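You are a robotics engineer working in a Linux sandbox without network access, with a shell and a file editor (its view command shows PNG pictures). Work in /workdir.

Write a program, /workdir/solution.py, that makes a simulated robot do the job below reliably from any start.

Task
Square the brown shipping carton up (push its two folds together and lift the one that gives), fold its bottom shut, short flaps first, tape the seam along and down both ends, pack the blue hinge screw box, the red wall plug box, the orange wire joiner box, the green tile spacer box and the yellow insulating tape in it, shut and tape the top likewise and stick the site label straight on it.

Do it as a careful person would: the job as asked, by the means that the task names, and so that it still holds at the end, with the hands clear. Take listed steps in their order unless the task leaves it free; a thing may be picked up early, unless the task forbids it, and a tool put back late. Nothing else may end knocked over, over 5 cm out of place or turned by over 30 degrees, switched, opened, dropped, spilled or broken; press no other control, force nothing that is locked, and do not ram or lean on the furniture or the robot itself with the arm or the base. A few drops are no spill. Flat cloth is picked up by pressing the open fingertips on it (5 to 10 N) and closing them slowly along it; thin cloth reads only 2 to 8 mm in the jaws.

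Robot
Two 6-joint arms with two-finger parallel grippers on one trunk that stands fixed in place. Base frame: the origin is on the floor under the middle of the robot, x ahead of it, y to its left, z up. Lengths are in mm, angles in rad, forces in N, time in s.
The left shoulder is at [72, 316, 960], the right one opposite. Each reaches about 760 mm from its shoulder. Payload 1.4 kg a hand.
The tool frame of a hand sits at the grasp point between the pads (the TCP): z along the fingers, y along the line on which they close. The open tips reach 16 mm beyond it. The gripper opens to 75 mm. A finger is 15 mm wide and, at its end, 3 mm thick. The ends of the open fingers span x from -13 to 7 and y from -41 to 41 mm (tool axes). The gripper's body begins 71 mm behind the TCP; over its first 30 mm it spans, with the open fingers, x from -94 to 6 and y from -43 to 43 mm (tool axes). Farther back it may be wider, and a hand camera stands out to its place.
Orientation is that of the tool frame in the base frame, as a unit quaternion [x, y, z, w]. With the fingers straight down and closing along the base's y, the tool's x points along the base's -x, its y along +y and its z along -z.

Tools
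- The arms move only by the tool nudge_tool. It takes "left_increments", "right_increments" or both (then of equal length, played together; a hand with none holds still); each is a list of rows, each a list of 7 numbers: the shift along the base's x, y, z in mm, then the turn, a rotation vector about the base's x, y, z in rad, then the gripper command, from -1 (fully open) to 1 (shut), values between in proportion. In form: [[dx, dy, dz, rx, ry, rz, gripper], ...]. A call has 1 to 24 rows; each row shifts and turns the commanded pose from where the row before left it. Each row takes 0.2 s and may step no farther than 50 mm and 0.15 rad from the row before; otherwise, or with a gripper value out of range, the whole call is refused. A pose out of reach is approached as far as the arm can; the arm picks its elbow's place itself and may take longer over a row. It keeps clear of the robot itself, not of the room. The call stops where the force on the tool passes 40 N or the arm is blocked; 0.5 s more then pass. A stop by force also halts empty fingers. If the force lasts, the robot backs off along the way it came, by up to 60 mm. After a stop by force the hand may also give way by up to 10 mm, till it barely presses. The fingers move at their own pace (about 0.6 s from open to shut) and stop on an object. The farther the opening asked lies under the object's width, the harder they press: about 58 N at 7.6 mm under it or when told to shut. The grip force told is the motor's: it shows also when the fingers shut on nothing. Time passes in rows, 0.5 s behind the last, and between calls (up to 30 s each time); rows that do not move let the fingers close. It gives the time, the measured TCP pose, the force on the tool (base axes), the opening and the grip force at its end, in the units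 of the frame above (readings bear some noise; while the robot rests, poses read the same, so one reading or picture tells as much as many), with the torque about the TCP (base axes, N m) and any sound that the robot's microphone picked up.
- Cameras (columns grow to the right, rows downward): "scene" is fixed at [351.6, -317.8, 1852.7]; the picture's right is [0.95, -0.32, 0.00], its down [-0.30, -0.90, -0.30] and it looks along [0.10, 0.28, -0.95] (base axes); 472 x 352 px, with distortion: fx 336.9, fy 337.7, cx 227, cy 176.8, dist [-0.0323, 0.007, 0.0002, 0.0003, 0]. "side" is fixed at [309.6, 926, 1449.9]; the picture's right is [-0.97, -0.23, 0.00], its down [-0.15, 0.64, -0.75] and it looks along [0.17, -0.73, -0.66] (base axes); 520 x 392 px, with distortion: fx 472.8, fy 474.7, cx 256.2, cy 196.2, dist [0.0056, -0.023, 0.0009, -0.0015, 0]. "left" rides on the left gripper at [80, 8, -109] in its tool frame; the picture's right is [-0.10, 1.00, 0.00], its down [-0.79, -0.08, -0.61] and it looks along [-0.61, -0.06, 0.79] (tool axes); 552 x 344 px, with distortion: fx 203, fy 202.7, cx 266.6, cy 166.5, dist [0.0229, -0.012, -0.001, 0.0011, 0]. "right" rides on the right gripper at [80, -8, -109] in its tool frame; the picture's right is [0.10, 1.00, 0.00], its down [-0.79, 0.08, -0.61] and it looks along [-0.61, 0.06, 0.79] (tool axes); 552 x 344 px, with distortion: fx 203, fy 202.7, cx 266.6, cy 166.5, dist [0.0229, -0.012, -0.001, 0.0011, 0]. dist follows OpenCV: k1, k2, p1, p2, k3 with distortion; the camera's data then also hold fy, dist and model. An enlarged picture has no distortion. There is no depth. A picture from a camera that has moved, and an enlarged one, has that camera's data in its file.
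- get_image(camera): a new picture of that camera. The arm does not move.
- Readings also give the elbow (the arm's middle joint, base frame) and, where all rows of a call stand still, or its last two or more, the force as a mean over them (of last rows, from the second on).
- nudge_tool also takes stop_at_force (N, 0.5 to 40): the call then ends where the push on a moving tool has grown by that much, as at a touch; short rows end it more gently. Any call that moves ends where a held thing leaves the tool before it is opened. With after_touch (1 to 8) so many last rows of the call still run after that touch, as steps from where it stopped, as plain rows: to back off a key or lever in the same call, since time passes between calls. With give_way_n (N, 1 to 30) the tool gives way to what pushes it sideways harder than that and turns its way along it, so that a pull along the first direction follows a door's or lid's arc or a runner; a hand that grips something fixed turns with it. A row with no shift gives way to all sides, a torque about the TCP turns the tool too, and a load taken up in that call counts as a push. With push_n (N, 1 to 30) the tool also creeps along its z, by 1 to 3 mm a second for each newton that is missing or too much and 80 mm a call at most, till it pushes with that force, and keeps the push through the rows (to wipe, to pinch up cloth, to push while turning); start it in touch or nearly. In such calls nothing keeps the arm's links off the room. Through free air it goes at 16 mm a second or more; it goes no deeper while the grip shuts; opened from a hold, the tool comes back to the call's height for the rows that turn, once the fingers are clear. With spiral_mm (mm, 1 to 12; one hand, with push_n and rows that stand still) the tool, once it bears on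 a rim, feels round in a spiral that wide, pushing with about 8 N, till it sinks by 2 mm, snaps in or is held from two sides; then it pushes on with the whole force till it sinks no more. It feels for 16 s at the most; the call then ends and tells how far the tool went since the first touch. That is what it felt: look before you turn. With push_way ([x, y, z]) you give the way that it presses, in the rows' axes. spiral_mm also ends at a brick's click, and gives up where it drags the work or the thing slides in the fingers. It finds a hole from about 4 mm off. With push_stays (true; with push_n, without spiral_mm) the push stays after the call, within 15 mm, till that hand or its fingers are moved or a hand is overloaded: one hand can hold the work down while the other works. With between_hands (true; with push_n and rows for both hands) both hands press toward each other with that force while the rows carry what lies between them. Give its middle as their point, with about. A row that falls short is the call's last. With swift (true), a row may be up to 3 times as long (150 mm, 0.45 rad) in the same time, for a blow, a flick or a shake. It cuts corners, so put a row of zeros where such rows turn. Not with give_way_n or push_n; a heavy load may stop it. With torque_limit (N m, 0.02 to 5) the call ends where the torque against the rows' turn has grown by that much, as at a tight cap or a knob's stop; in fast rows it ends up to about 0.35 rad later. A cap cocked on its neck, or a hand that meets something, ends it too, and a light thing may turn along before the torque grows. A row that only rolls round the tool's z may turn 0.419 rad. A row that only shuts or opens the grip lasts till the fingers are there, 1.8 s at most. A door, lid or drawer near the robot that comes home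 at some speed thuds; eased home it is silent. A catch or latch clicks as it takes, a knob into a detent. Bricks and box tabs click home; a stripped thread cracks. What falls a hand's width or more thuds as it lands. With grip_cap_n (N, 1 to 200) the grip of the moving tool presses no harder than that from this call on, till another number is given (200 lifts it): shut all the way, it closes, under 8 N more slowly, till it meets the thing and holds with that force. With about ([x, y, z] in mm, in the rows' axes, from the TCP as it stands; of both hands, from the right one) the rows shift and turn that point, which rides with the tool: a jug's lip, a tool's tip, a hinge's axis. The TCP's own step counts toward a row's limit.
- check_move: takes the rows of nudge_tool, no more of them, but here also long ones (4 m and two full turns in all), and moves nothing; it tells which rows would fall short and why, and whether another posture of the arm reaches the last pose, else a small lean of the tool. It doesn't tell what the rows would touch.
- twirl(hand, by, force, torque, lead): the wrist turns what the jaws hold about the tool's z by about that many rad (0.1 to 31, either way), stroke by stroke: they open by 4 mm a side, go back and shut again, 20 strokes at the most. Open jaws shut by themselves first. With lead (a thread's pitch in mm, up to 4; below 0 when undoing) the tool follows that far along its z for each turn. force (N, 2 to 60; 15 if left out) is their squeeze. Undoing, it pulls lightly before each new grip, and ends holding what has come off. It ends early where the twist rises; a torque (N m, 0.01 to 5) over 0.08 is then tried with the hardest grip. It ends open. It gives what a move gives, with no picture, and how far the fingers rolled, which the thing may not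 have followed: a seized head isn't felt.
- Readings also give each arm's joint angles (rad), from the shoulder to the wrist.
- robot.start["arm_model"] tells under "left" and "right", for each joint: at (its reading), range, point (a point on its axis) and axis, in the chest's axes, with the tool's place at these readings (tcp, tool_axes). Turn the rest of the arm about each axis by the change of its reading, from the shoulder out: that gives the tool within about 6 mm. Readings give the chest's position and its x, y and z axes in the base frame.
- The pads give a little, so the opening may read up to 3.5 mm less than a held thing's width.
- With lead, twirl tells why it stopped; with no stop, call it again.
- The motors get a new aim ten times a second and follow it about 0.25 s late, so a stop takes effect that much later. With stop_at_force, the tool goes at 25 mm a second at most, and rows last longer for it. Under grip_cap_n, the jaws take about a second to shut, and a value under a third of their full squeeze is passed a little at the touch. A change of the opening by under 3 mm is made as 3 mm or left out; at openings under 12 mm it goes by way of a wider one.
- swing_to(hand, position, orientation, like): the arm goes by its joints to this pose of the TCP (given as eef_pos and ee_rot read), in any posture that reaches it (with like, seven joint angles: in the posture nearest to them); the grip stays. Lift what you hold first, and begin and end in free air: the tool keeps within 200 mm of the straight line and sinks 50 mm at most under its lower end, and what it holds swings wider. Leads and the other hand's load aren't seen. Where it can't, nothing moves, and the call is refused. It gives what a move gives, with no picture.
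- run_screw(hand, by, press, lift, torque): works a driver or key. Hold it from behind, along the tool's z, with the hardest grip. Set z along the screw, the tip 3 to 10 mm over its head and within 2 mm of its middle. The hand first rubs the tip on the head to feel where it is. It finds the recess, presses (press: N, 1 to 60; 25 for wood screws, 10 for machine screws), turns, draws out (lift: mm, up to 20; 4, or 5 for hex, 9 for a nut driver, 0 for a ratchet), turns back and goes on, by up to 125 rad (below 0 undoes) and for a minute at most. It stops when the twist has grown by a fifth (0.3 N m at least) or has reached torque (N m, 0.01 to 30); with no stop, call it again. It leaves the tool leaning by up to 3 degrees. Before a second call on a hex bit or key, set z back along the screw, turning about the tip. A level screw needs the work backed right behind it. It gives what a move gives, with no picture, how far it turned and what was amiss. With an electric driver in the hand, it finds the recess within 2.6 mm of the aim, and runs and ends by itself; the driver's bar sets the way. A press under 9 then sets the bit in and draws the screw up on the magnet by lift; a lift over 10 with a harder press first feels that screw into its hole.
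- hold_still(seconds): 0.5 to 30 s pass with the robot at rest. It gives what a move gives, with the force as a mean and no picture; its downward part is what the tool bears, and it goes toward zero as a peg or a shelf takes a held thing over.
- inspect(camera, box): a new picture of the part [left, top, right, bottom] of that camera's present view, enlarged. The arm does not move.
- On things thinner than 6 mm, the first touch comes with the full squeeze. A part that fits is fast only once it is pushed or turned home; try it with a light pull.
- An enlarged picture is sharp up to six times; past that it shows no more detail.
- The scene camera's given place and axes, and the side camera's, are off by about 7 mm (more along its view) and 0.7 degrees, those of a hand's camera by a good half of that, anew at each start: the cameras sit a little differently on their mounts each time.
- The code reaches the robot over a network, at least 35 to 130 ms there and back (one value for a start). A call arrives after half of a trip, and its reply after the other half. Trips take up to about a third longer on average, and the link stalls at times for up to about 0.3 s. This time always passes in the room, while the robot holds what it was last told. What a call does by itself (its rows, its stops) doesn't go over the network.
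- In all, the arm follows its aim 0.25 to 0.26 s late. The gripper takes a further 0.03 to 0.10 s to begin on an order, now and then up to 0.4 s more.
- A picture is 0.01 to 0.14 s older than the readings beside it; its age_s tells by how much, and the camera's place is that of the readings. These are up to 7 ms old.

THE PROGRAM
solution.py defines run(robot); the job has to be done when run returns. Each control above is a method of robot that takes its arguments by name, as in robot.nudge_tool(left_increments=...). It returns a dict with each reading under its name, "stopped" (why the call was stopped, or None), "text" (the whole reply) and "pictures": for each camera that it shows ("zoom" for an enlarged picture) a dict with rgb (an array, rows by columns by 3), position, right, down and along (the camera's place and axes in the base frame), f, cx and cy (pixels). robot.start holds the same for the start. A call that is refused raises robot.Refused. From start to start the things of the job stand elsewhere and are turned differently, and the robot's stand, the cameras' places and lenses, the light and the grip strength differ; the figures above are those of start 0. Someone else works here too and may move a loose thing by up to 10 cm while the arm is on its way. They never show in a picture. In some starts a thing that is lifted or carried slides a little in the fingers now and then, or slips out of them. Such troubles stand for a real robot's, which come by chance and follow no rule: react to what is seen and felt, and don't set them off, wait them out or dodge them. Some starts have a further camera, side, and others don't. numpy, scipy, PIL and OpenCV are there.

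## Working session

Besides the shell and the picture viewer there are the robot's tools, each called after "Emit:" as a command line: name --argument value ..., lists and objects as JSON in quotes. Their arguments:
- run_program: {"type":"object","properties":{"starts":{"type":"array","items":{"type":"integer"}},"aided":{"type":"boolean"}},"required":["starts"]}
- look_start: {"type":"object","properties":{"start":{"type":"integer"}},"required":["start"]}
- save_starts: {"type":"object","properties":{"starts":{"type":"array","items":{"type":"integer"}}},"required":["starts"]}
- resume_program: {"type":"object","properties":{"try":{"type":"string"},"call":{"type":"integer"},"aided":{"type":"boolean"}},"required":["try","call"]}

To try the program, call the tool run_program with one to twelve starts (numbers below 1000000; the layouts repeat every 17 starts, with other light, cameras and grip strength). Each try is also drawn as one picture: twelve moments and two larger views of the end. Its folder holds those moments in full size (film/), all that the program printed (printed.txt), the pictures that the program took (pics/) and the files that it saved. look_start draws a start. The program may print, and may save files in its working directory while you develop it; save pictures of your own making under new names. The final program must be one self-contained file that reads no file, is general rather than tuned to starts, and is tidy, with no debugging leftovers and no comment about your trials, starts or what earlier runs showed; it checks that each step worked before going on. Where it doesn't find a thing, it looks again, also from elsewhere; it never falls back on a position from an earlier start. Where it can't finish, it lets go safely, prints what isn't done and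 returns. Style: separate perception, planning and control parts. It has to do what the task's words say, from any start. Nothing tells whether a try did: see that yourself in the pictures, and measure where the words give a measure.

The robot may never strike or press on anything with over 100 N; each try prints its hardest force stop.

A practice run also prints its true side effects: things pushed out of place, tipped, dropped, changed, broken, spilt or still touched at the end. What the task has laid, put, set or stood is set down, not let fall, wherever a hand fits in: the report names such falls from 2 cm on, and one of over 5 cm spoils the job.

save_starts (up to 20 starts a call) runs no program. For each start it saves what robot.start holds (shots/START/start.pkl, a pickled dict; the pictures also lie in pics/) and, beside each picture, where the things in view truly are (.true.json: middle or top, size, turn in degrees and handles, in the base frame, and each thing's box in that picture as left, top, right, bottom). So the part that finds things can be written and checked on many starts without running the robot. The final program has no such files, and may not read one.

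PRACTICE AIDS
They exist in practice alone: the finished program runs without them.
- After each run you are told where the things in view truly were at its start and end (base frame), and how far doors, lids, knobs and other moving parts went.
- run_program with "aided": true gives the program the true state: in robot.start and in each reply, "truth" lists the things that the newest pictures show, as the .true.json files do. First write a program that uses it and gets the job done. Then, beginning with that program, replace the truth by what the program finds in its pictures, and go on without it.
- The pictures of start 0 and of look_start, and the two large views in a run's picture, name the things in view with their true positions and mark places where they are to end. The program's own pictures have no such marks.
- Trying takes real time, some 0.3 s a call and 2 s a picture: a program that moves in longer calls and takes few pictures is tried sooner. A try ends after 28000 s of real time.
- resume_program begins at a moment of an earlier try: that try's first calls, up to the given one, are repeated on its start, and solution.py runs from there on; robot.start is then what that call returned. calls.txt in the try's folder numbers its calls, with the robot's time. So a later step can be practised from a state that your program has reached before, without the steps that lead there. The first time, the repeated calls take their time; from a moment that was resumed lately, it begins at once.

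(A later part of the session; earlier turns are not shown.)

View /workdir/v/all_scene.png

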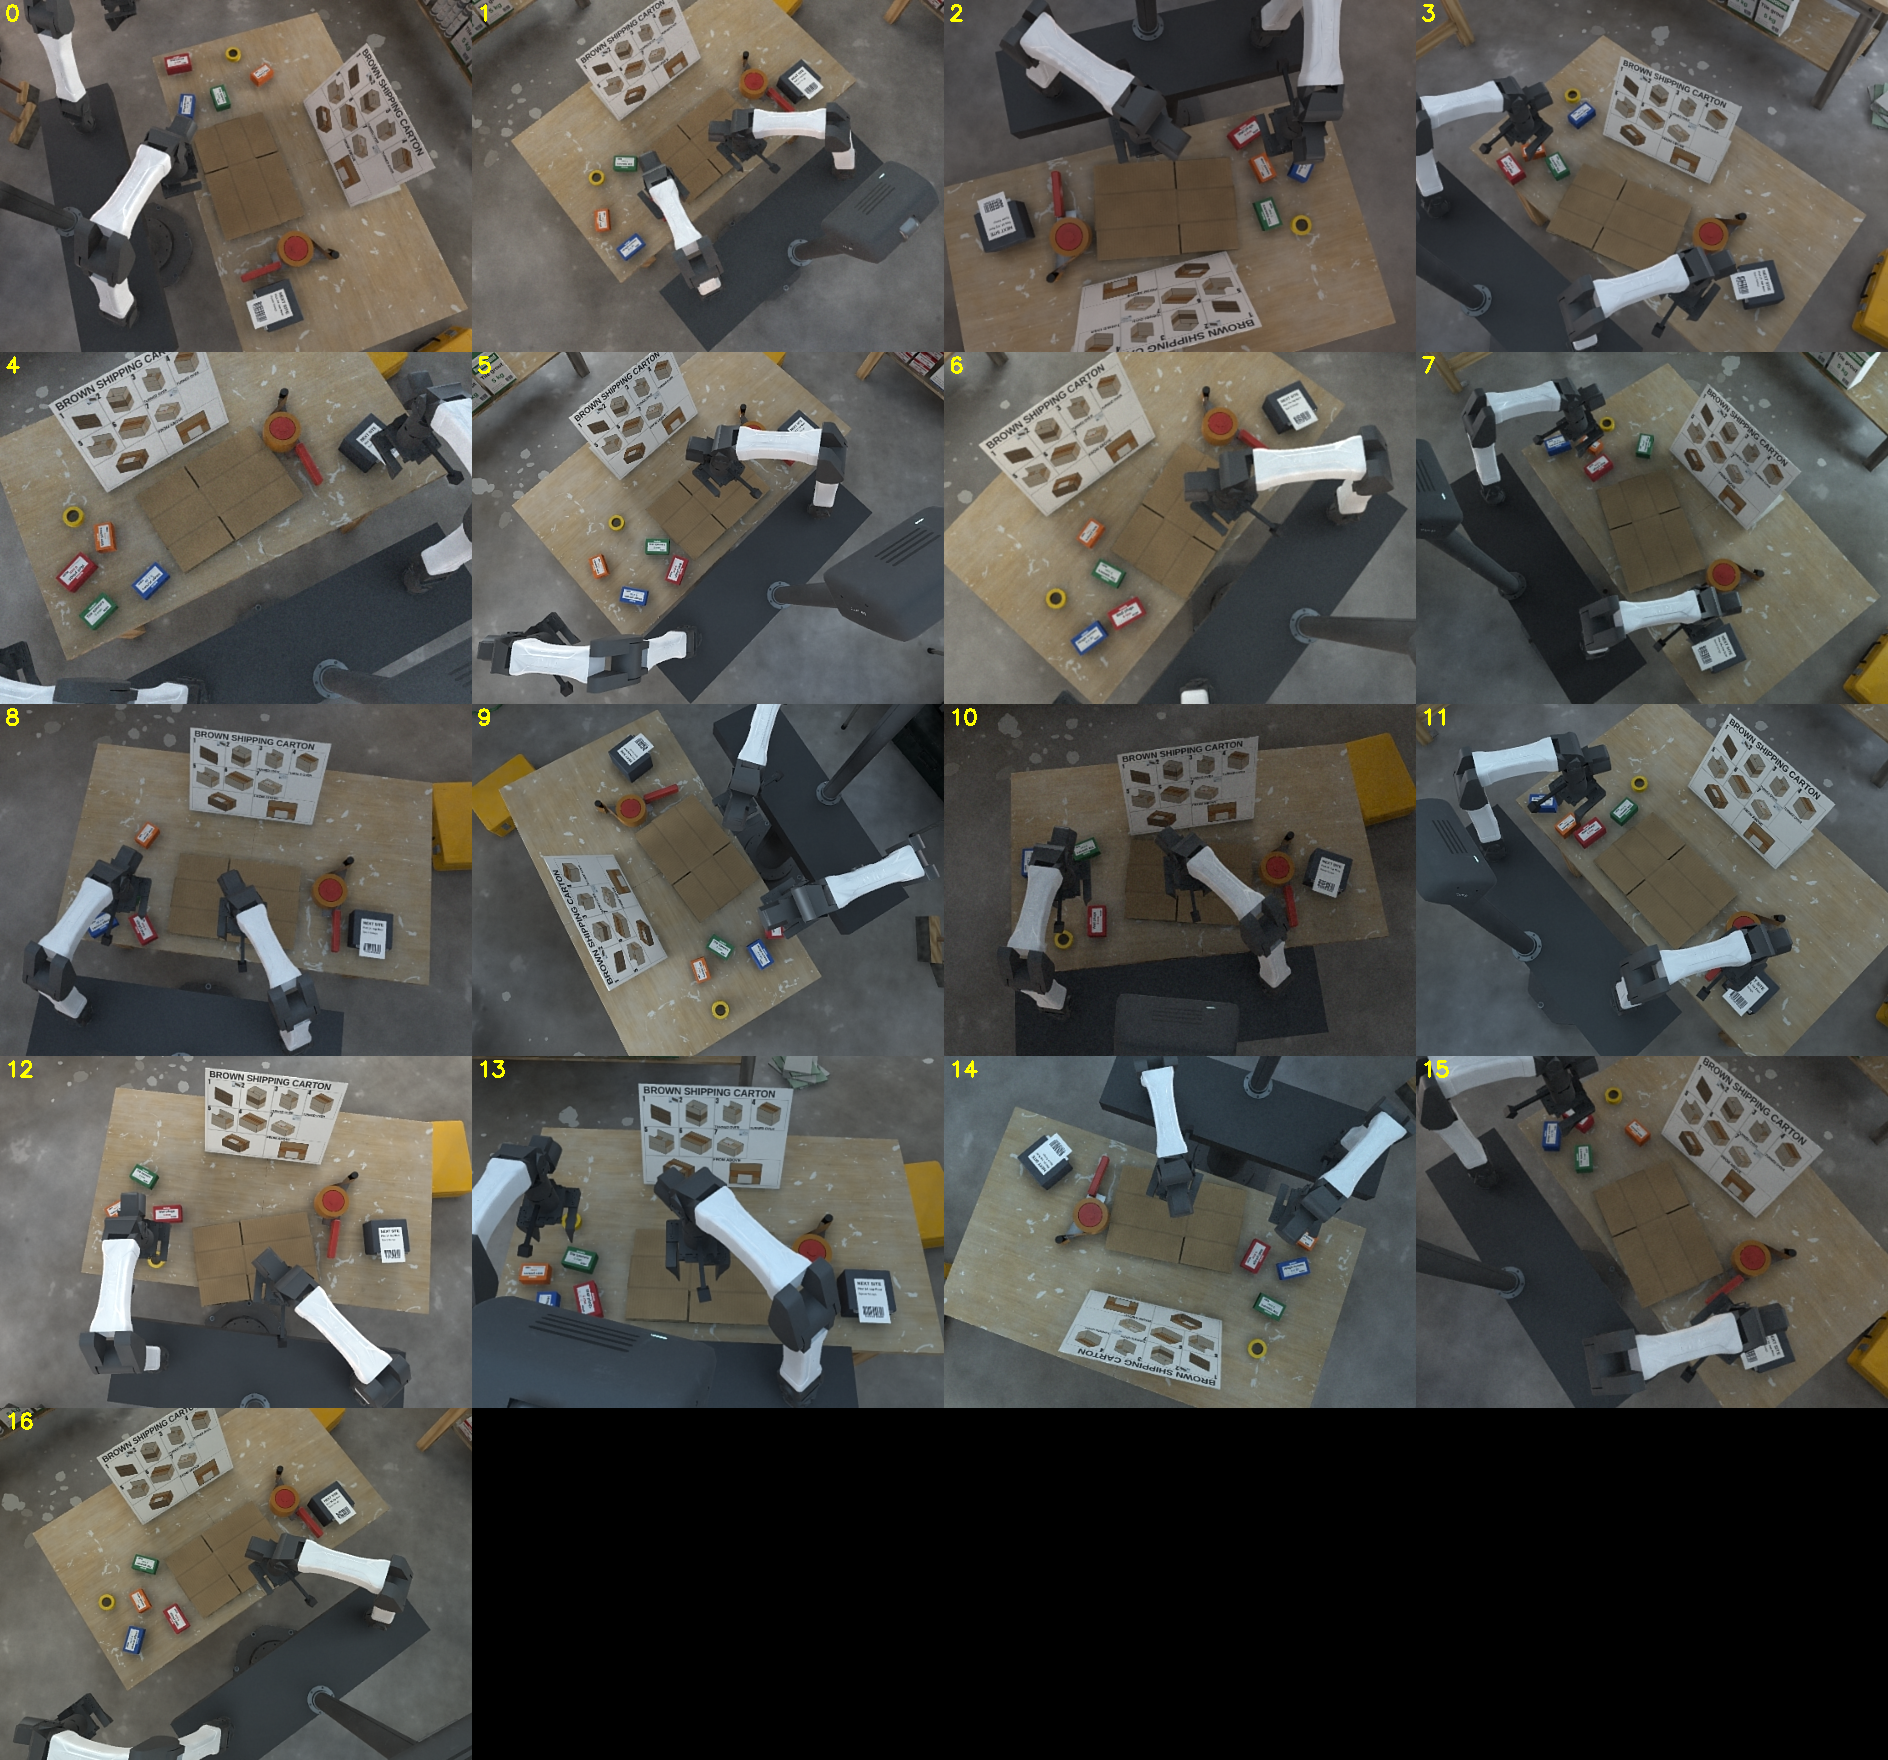

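View /workdir/v/s0_scene.png

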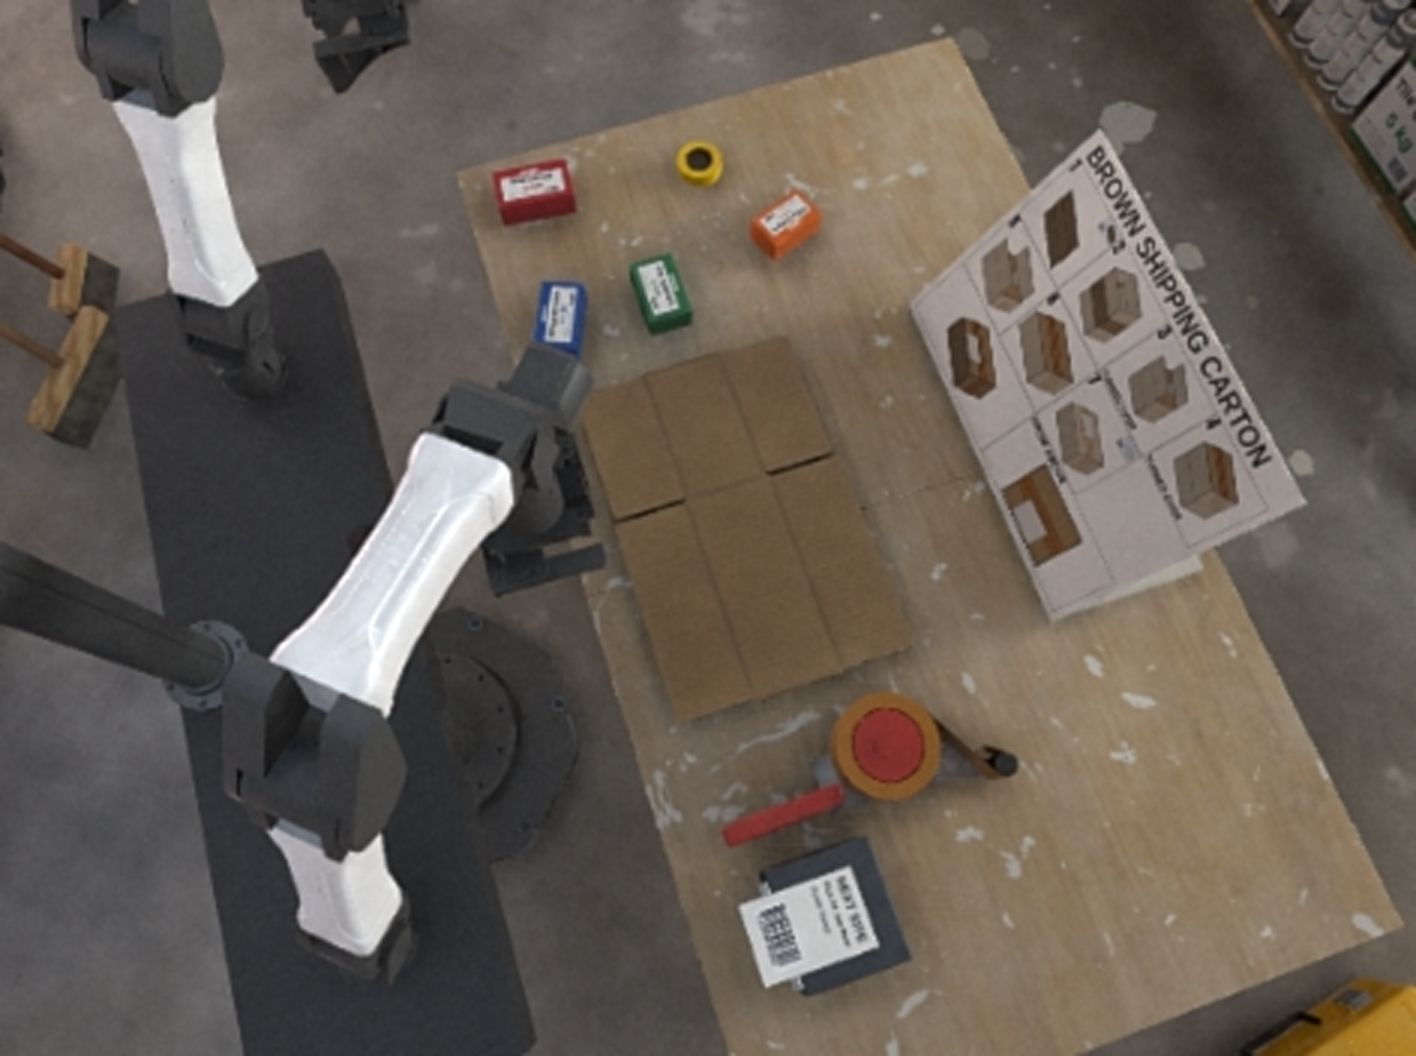

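```bash
cd /workdir; python3 - <<'E'
import json
for s in [4,7,11]:
    T={}
    for c in ['scene','side','left','right']:
        for t in json.load(open(f'shots/{s}/pics/000_{c}.true.json'))['things']: T[t['name']]=t
    for n,t in T.items():
        if 'gun' in n or 'label' in n or 'tape' in n: print(s,t)
E
cat > solution.py <<'E'
import numpy as np, cv2
def run(robot):
    def z(cam,box,name):
        r=robot.inspect(camera=cam,box=box)
        p=r['pictures']['zoom']
        print(name,r['text'],{k:(v if k!='rgb' else v.shape) for k,v in p.items()})
        cv2.imwrite(name+'.png',p['rgb'][...,::-1])
    z('scene',[185,20,340,130],'board')
    z('scene',[185,30,265,90],'board1')
    z('scene',[255,35,335,95],'board2')
    z('scene',[185,65,265,125],'board3')
    z('scene',[245,65,325,125],'board4')
    z('scene',[290,140,410,260],'gun')
    z('scene',[295,145,375,215],'gun2')
    z('scene',[335,195,405,265],'feeder')
    r=robot.get_image(camera='side')
    print(r['text'])
E
```

```text
4 {'name': 'yellow insulating tape', 'centre': [637.0, 421.0, 749.0], 'size': [56.0, 56.0, 19.0], 'yaw': -110.0, 'tilt': 0, 'foot_top_z': [740.0, 759.0], 'box': [530, 245, 561, 263]}
4 {'name': 'site label', 'centre': [426.0, -443.0, 815.0], 'size': [76.0, 114.0, 0.0], 'yaw': -72.0, 'tilt': 0, 'foot_top_z': [814.0, 816.0], 'box': [187, 128, 255, 191]}
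4 {'name': 'label feeder', 'centre': [451.0, -435.0, 777.0], 'size': [120.0, 118.0, 75.0], 'yaw': -72.0, 'tilt': 0, 'foot_top_z': [740.0, 815.0], 'box': [184, 123, 270, 201]}
4 {'name': 'red tape gun', 'centre': [564.0, -235.0, 769.0], 'size': [307.0, 125.0, 58.0], 'yaw': -2.0, 'tilt': 0, 'foot_top_z': [740.0, 798.0], 'handles': [[471.0, -250.0, 769.0]], 'box': [279, 151, 346, 256]}
7 {'name': 'yellow insulating tape', 'centre': [557.0, 375.0, 749.0], 'size': [56.0, 56.0, 19.0], 'yaw': -154.0, 'tilt': 0, 'foot_top_z': [740.0, 759.0], 'box': [533, 200, 562, 220]}
7 {'name': 'site label', 'centre': [349.0, -523.0, 815.0], 'size': [76.0, 114.0, 0.0], 'yaw': -104.0, 'tilt': 0, 'foot_top_z': [814.0, 816.0], 'box': [148, 81, 213, 166]}
7 {'name': 'label feeder', 'centre': [374.0, -529.0, 777.0], 'size': [120.0, 118.0, 75.0], 'yaw': -104.0, 'tilt': 0, 'foot_top_z': [740.0, 815.0], 'box': [130, 88, 230, 175]}
7 {'name': 'red tape gun', 'centre': [496.0, -359.0, 769.0], 'size': [307.0, 125.0, 58.0], 'yaw': -5.0, 'tilt': 0, 'foot_top_z': [740.0, 798.0], 'handles': [[401.0, -368.0, 769.0]], 'box': [241, 116, 306, 236]}
11 {'name': 'yellow insulating tape', 'centre': [590.0, 227.0, 749.0], 'size': [56.0, 56.0, 19.0], 'yaw': 121.0, 'tilt': 0, 'foot_top_z': [740.0, 759.0], 'box': [481, 200, 511, 219]}
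11 {'name': 'site label', 'centre': [340.0, -515.0, 815.0], 'size': [76.0, 114.0, 0.0], 'yaw': -90.0, 'tilt': 0, 'foot_top_z': [814.0, 816.0], 'box': [161, 82, 224, 157]}
11 {'name': 'label feeder', 'centre': [366.0, -515.0, 777.0], 'size': [120.0, 118.0, 75.0], 'yaw': -90.0, 'tilt': 0, 'foot_top_z': [740.0, 815.0], 'box': [151, 94, 241, 169]}
11 {'name': 'red tape gun', 'centre': [444.0, -391.0, 769.0], 'size': [307.0, 125.0, 58.0], 'yaw': 2.0, 'tilt': 0, 'foot_top_z': [740.0, 798.0], 'handles': [[351.0, -411.0, 769.0]], 'box': [243, 83, 303, 225]}
```

Emit:
run_program --starts '[8]' --aided true

```text
start 8: the program ran to its end; ended at 1 s after 9 calls; force stops 0; side effects: none; picture: runs/002_start8/film.png
truly, at the start (base frame, mm): brown shipping carton middle [470.0, 0.0, 742.0], turned -90.0 degrees; blue hinge screw box middle [334.0, 324.0, 759.0], turned 128.0 degrees; brown shipping carton inside top [425.0, 0.0, 828.0], turned -90.0 degrees; red wall plug box middle [338.0, 191.0, 760.0], turned 36.0 degrees; orange wire joiner box middle [647.0, 234.0, 758.0], turned 154.0 degrees; green tile spacer box middle [455.0, 246.0, 757.0], turned -9.0 degrees; yellow insulating tape middle [480.0, 332.0, 749.0], turned 23.0 degrees; site label middle [390.0, -515.0, 815.0], turned -90.0 degrees; brown shipping carton back bottom flap middle [376.0, -170.0, 752.0], turned to 0.0 degrees (shut 90.0, open 0.0); brown shipping carton front bottom flap middle [376.0, 0.0, 742.0], turned to 0.0 degrees (shut 90.0, open 0.0); brown shipping carton back wall middle [470.0, -170.0, 752.0], turned to 178.0 degrees (shut 90.0, open 0.0); brown shipping carton left bottom flap middle [380.0, 35.0, 749.0], turned to 0.0 degrees (shut 90.0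, open 0.0); brown shipping carton left wall middle [470.0, 35.0, 749.0], turned to 2.0 degrees (shut 90.0, open 0.0); brown shipping carton back top flap middle [564.0, -170.0, 752.0], turned to 0.0 degrees (shut 90.0, open 0.0); brown shipping carton right top flap middle [560.0, -205.0, 745.0], turned to -0.0 degrees (shut 90.0, open 0.0); brown shipping carton left top flap middle [560.0, 35.0, 749.0], turned to 0.0 degrees (shut 90.0, open 0.0)
truly, at the end (base frame, mm): brown shipping carton middle [470.0, 0.0, 742.0], turned -90.0 degrees; blue hinge screw box middle [334.0, 324.0, 759.0], turned 128.0 degrees; brown shipping carton inside top [425.0, 0.0, 828.0], turned -90.0 degrees; red wall plug box middle [338.0, 191.0, 760.0], turned 36.0 degrees; orange wire joiner box middle [647.0, 234.0, 758.0], turned 154.0 degrees; green tile spacer box middle [455.0, 246.0, 757.0], turned -9.0 degrees; yellow insulating tape middle [480.0, 332.0, 749.0], turned 23.0 degrees; site label middle [390.0, -515.0, 815.0], turned -90.0 degrees; brown shipping carton back bottom flap middle [376.0, -170.0, 752.0], turned to 0.0 degrees (shut 90.0, open 0.0); brown shipping carton front bottom flap middle [376.0, 0.0, 742.0], turned to 0.0 degrees (shut 90.0, open 0.0); brown shipping carton back wall middle [470.0, -170.0, 752.0], turned to 178.0 degrees (shut 90.0, open 0.0); brown shipping carton left bottom flap middle [380.0, 35.0, 749.0], turned to 0.0 degrees (shut 90.0, open 0.0); brown shipping carton left wall middle [470.0, 35.0, 749.0], turned to 2.0 degrees (shut 90.0, open 0.0); brown shipping carton back top flap middle [564.0, -170.0, 752.0], turned to 0.0 degrees (shut 90.0, open 0.0); brown shipping carton right top flap middle [560.0, -205.0, 745.0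], turned to -0.0 degrees (shut 90.0, open 0.0); brown shipping carton left top flap middle [560.0, 35.0, 749.0], turned to 0.0 degrees (shut 90.0, open 0.0)
truly, parts that move: brown shipping carton back bottom flap turns from 90 (shut) to 0 (open) degrees: 0 at the start, 0 to 0 on the way, 0 at the end; brown shipping carton front bottom flap turns from 90 (shut) to 0 (open) degrees: 0 at the start, 0 to 0 on the way, 0 at the end; brown shipping carton back wall turns from 90 (shut) to 0 (open) degrees: 178 at the start, 178 to 178 on the way, 178 at the end; brown shipping carton left bottom flap turns from 90 (shut) to 0 (open) degrees: 0 at the start, 0 to 0 on the way, 0 at the end; brown shipping carton left wall turns from 90 (shut) to 0 (open) degrees: 2 at the start, 2 to 2 on the way, 2 at the end; brown shipping carton back top flap turns from 90 (shut) to 0 (open) degrees: 0 at the start, 0 to 0 on the way, 0 at the end; brown shipping carton right top flap turns from 90 (shut) to 0 (open) degrees: -0 at the start, -0 to -0 on the way, -0 at the end; brown shipping carton left top flap turns from 90 (shut) to 0 (open) degrees: 0 at the start, 0 to 0 on the way, 0 at the end
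board 3.03 times; it has an f, cx and cy of its own {'position': array([ 126.1, -104.6, 2221.9]), 'right': array([ 0.1228, -0.9924,  0.    ]), 'down': array([-0.9581, -0.1185, -0.2606]), 'along': array([ 0.2587,  0.032 , -0.9654]), 'f': 1410.3, 'cx': 127.8, 'cy': 484.3, 'age_s': 0.05, 'rgb': (351, 472, 3)}
board1 5.82 times; it has an f, cx and cy of its own {'position': array([ 126.1, -104.6, 2221.9]), 'right': array([ 0.1228, -0.9924,  0.    ]), 'down': array([-0.9581, -0.1185, -0.2606]), 'along': array([ 0.2587,  0.032 , -0.9654]), 'f': 2709.5, 'cx': 247.6, 'cy': 855.4, 'age_s': 0.03, 'rgb': (351, 472, 3)}
board2 5.81 times; it has an f, cx and cy of its own {'position': array([ 126.1, -104.6, 2221.9]), 'right': array([ 0.1228, -0.9924,  0.    ]), 'down': array([-0.9581, -0.1185, -0.2606]), 'along': array([ 0.2587,  0.032 , -0.9654]), 'f': 2701.9, 'cx': -160.2, 'cy': 824.8, 'age_s': 0.046, 'rgb': (351, 472, 3)}
board3 5.84 times; it has an f, cx and cy of its own {'position': array([ 126.1, -104.6, 2221.9]), 'right': array([ 0.1228, -0.9924,  0.    ]), 'down': array([-0.9581, -0.1185, -0.2606]), 'along': array([ 0.2587,  0.032 , -0.9654]), 'f': 2717.0, 'cx': 247.6, 'cy': 652.5, 'age_s': 0.023, 'rgb': (351, 472, 3)}
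board4 5.83 times; it has an f, cx and cy of its own {'position': array([ 126.1, -104.6, 2221.9]), 'right': array([ 0.1228, -0.9924,  0.    ]), 'down': array([-0.9581, -0.1185, -0.2606]), 'along': array([ 0.2587,  0.032 , -0.9654]), 'f': 2713.2, 'cx': -103.2, 'cy': 652.1, 'age_s': 0.039, 'rgb': (351, 472, 3)}
gun 2.91 times; it has an f, cx and cy of its own {'position': array([ 126.1, -104.6, 2221.9]), 'right': array([ 0.1228, -0.9924,  0.    ]), 'down': array([-0.9581, -0.1185, -0.2606]), 'along': array([ 0.2587,  0.032 , -0.9654]), 'f': 1356.6, 'cx': -124.1, 'cy': 107.5, 'age_s': 0.045, 'rgb': (351, 472, 3)}
gun2 5.01 times; it has an f, cx and cy of its own {'position': array([ 126.1, -104.6, 2221.9]), 'right': array([ 0.1228, -0.9924,  0.    ]), 'down': array([-0.9581, -0.1185, -0.2606]), 'along': array([ 0.2587,  0.032 , -0.9654]), 'f': 2332.6, 'cx': -306.7, 'cy': 159.4, 'age_s': 0.035, 'rgb': (351, 472, 3)}
feeder 4.99 times; it has an f, cx and cy of its own {'position': array([ 126.1, -104.6, 2221.9]), 'right': array([ 0.1228, -0.9924,  0.    ]), 'down': array([-0.9581, -0.1185, -0.2606]), 'along': array([ 0.2587,  0.032 , -0.9654]), 'f': 2324.2, 'cx': -481.0, 'cy': -91.1, 'age_s': 0.052, 'rgb': (351, 472, 3)}
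taken
```

```bash
cd /workdir; ls -R runs/002_start8 | head -50; cat runs/002_start8/calls.txt; python3 - <<'E'
import cv2,numpy as np
d='runs/002_start8/'
import glob
f=lambda n: cv2.resize(cv2.imread(glob.glob(d+'**/'+n+'.png',recursive=True)[0]),None,fx=2,fy=2,interpolation=cv2.INTER_CUBIC)
cv2.imwrite('v/a.png',np.vstack([np.hstack([f('board1'),f('board2')]),np.hstack([f('board3'),f('board4')])]))
cv2.imwrite('v/b.png',np.vstack([np.hstack([f('board'),f('gun')]),np.hstack([f('gun2'),f('feeder')])]))
E
```

```text
runs/002_start8:
board.png
board1.png
board2.png
board3.png
board4.png
calls.txt
feeder.png
film
film.png
gun.png
gun2.png
pics
printed.txt
solution.py

runs/002_start8/film:
00_0s.png
01_0s.png
02_0s.png
03_0s.png
04_0s.png
05_0s.png
06_1s.png
07_1s.png
08_1s.png
09_1s.png
10_1s.png
11_1s.png

runs/002_start8/pics:
000_left.json
000_left.png
000_right.json
000_right.png
000_scene.json
000_scene.png
000_side.json
000_side.png
001_zoom.json
001_zoom.png
002_zoom.json
002_zoom.png
003_zoom.json
003_zoom.png
004_zoom.json
004_zoom.png
005_zoom.json
005_zoom.png
006_zoom.json
1 0.1 s inspect
2 0.3 s inspect
3 0.4 s inspect
4 0.6 s inspect
5 0.8 s inspect
6 0.9 s inspect
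7 1.1 s inspect
8 1.3 s inspect
9 1.4 s get_image
```

View /workdir/v/a.png

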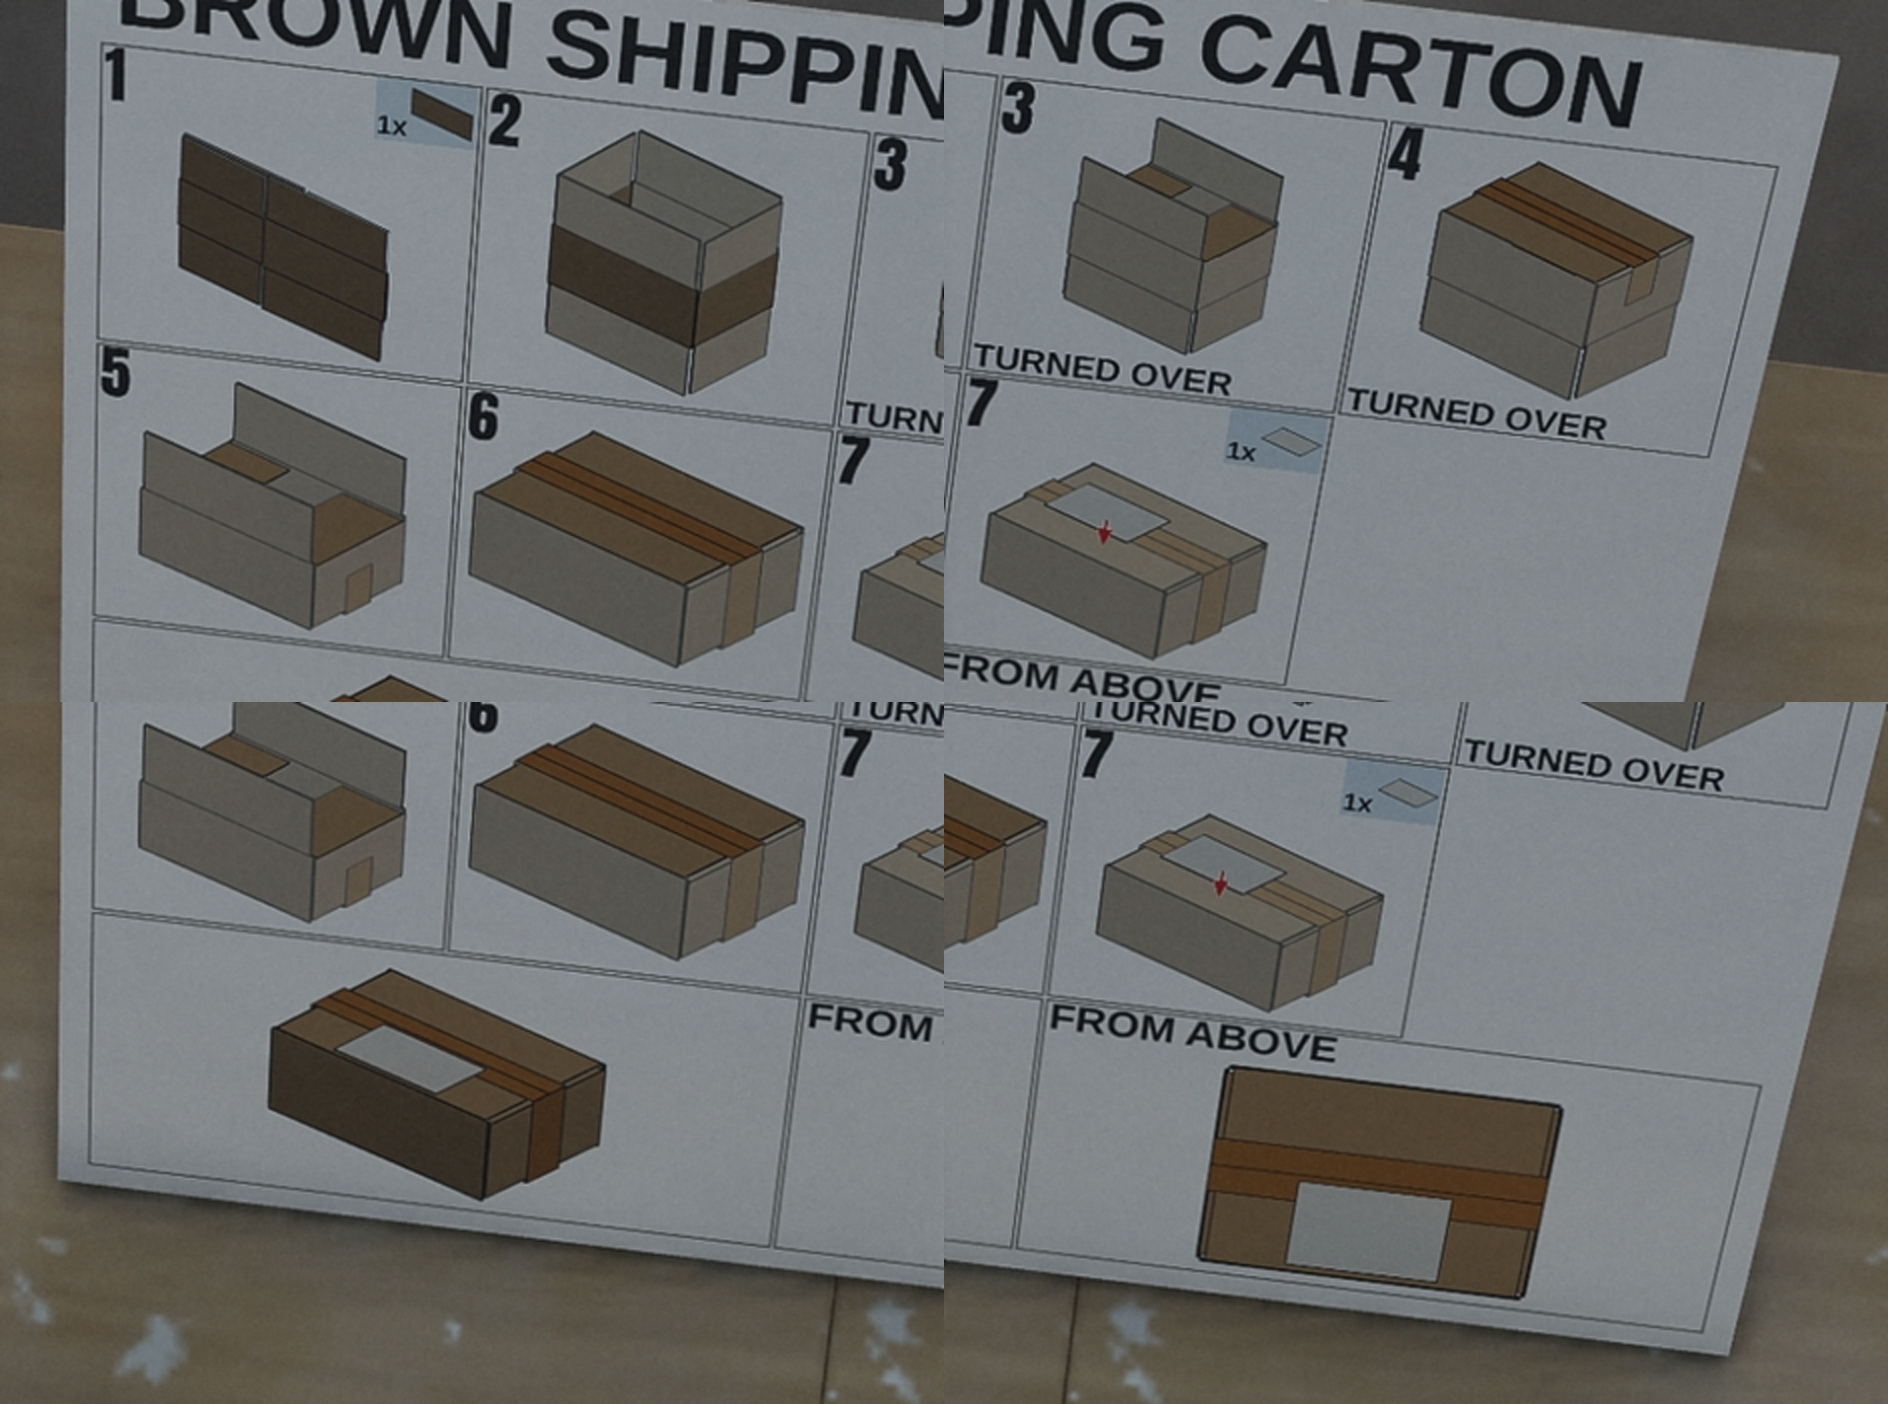

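View /workdir/v/b.png

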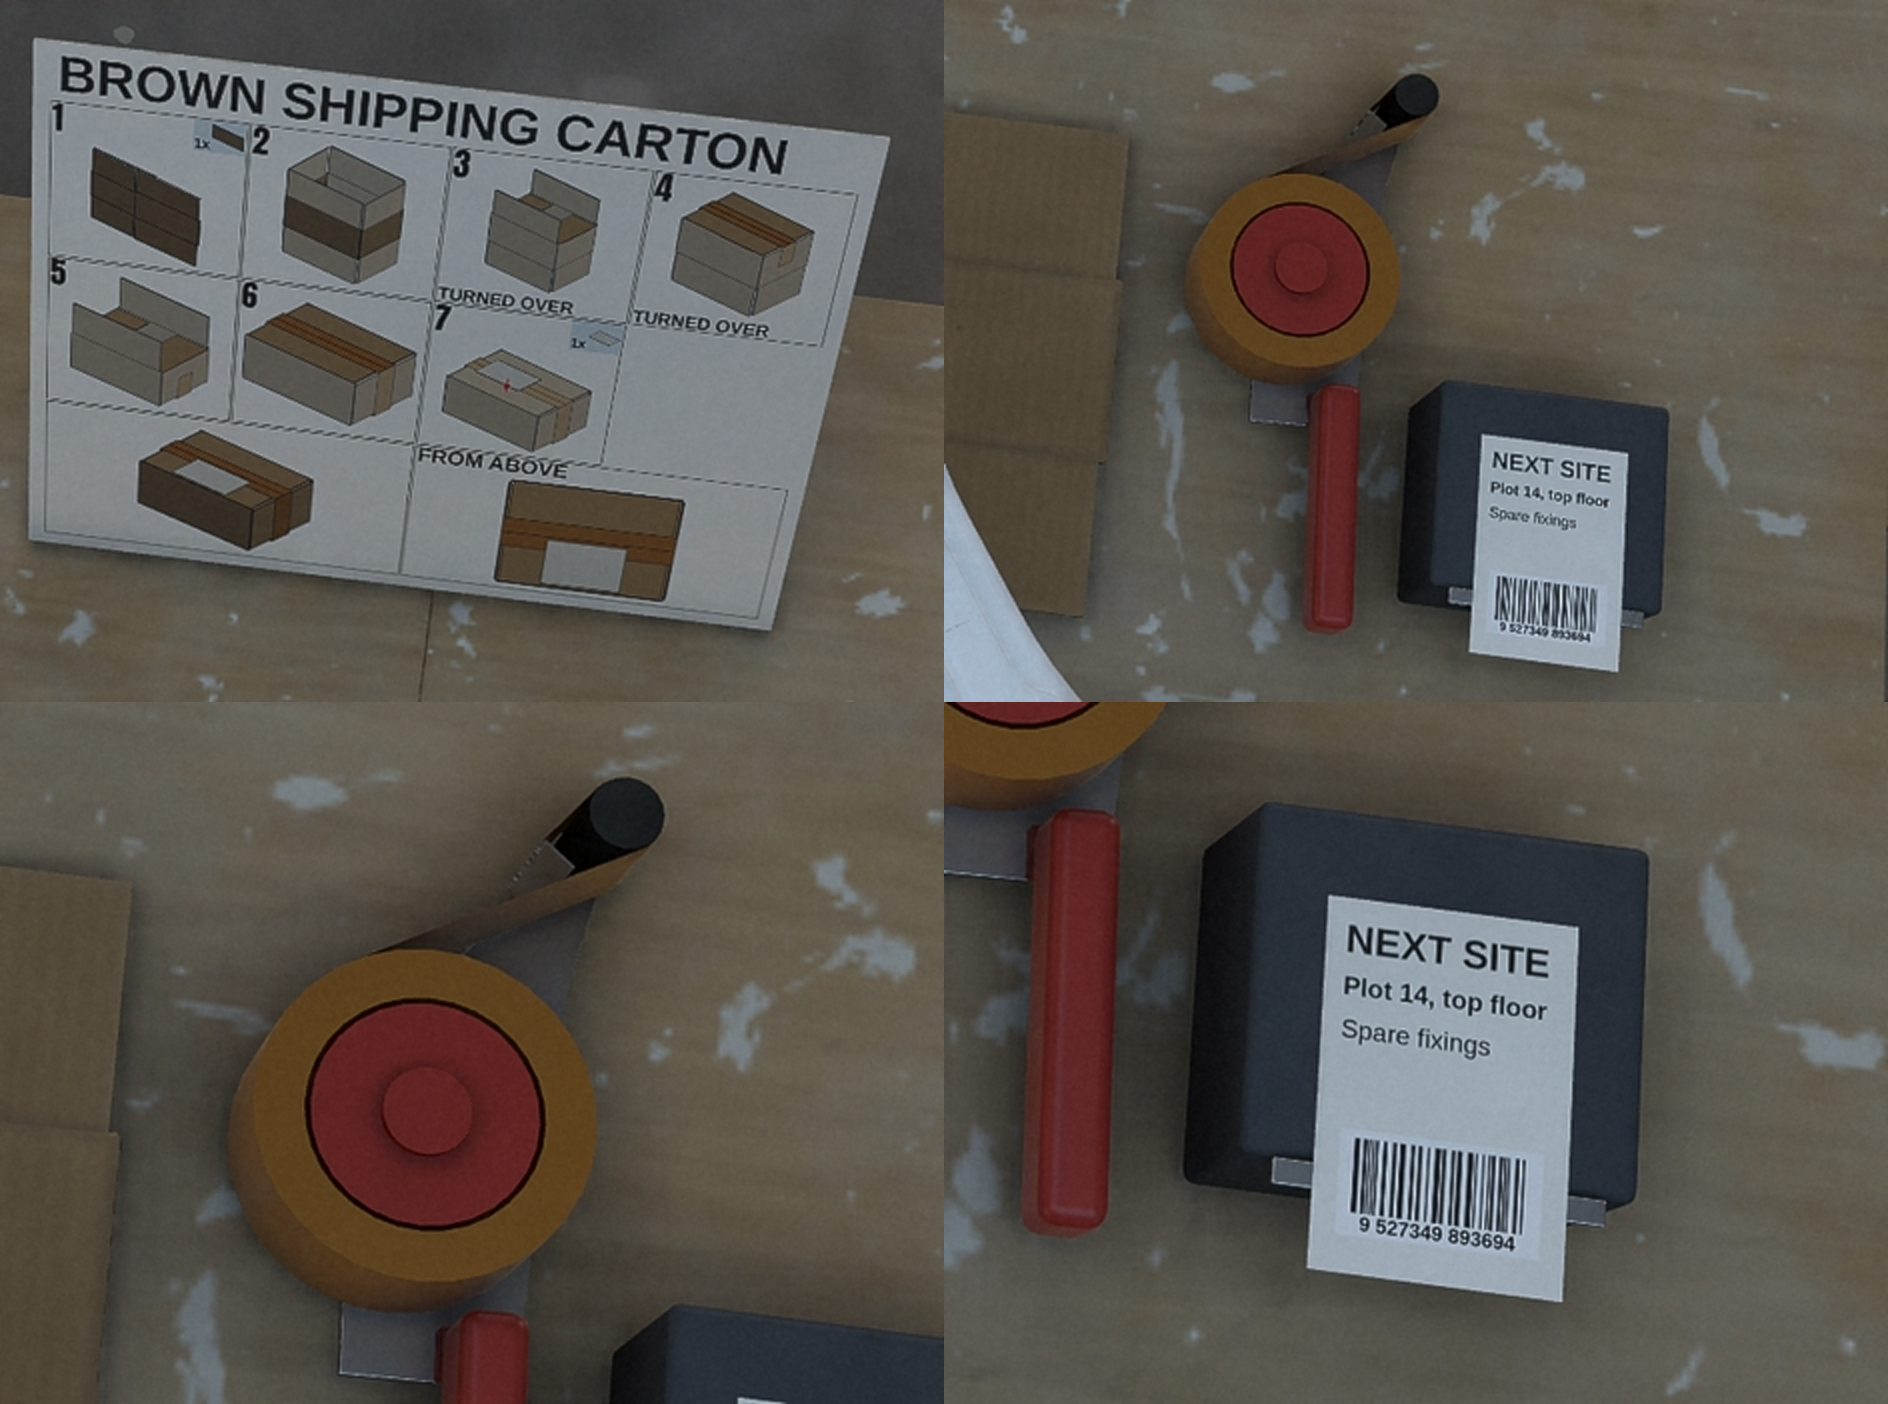

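View /workdir/runs/002_start8/film.png

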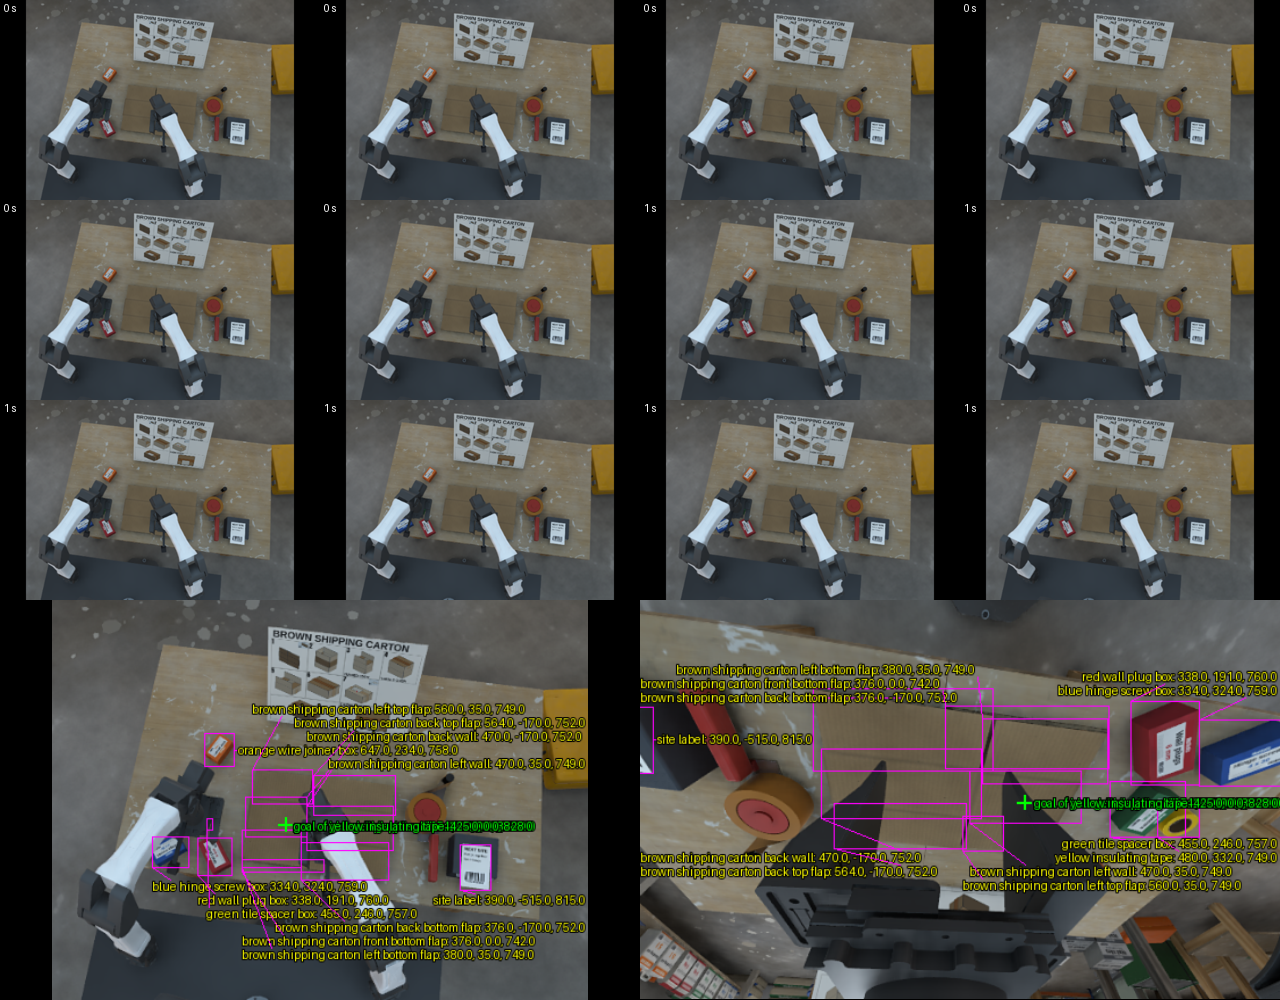

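```bash
cd /workdir; pip list 2>/dev/null | head -40; cat > solution.py <<'E'
import numpy as np, cv2, time
def run(robot):
    def show(tag,r):
        print(tag,r['time_s'],r['right_eef_pos'],r['right_ee_rot'],r['right_wrist_force'],r['right_grip_width'],r['stopped'],list(r.get('pictures',{})),len(r.get('truth',[])))
    show('s',robot.start)
    r=robot.nudge_tool(right_increments=[[0,0,0,0,0,0,-1]])
    print(r['text']); print(r.keys())
    for i in range(3):
        show('zero',robot.nudge_tool(right_increments=[[0,0,0,0,0,0,-1]]))
    for i in range(3):
        show('x+20',robot.nudge_tool(right_increments=[[20,0,0,0,0,0,-1]]))
    for i in range(3):
        show('z+20',robot.nudge_tool(right_increments=[[0,0,20,0,0,0,-1]]))
    for i in range(6):
        show('z-2',robot.nudge_tool(right_increments=[[0,0,-2,0,0,0,-1]]))
    for i in range(6):
        show('y+2',robot.nudge_tool(right_increments=[[0,2,0,0,0,0,-1]]))
    for i in range(6):
        show('y-2',robot.nudge_tool(right_increments=[[0,-2,0,0,0,0,-1]]))
    show('back',robot.nudge_tool(right_increments=[[-20,0,-16,0,0,0,-1]]*3))
    r=robot.check_move(right_increments=[[400,0,0,0,0,0,-1]])
    print(r)
    r=robot.hold_still(seconds=0.5)
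    print(r['text'])
E
```

```text
(no output)
```

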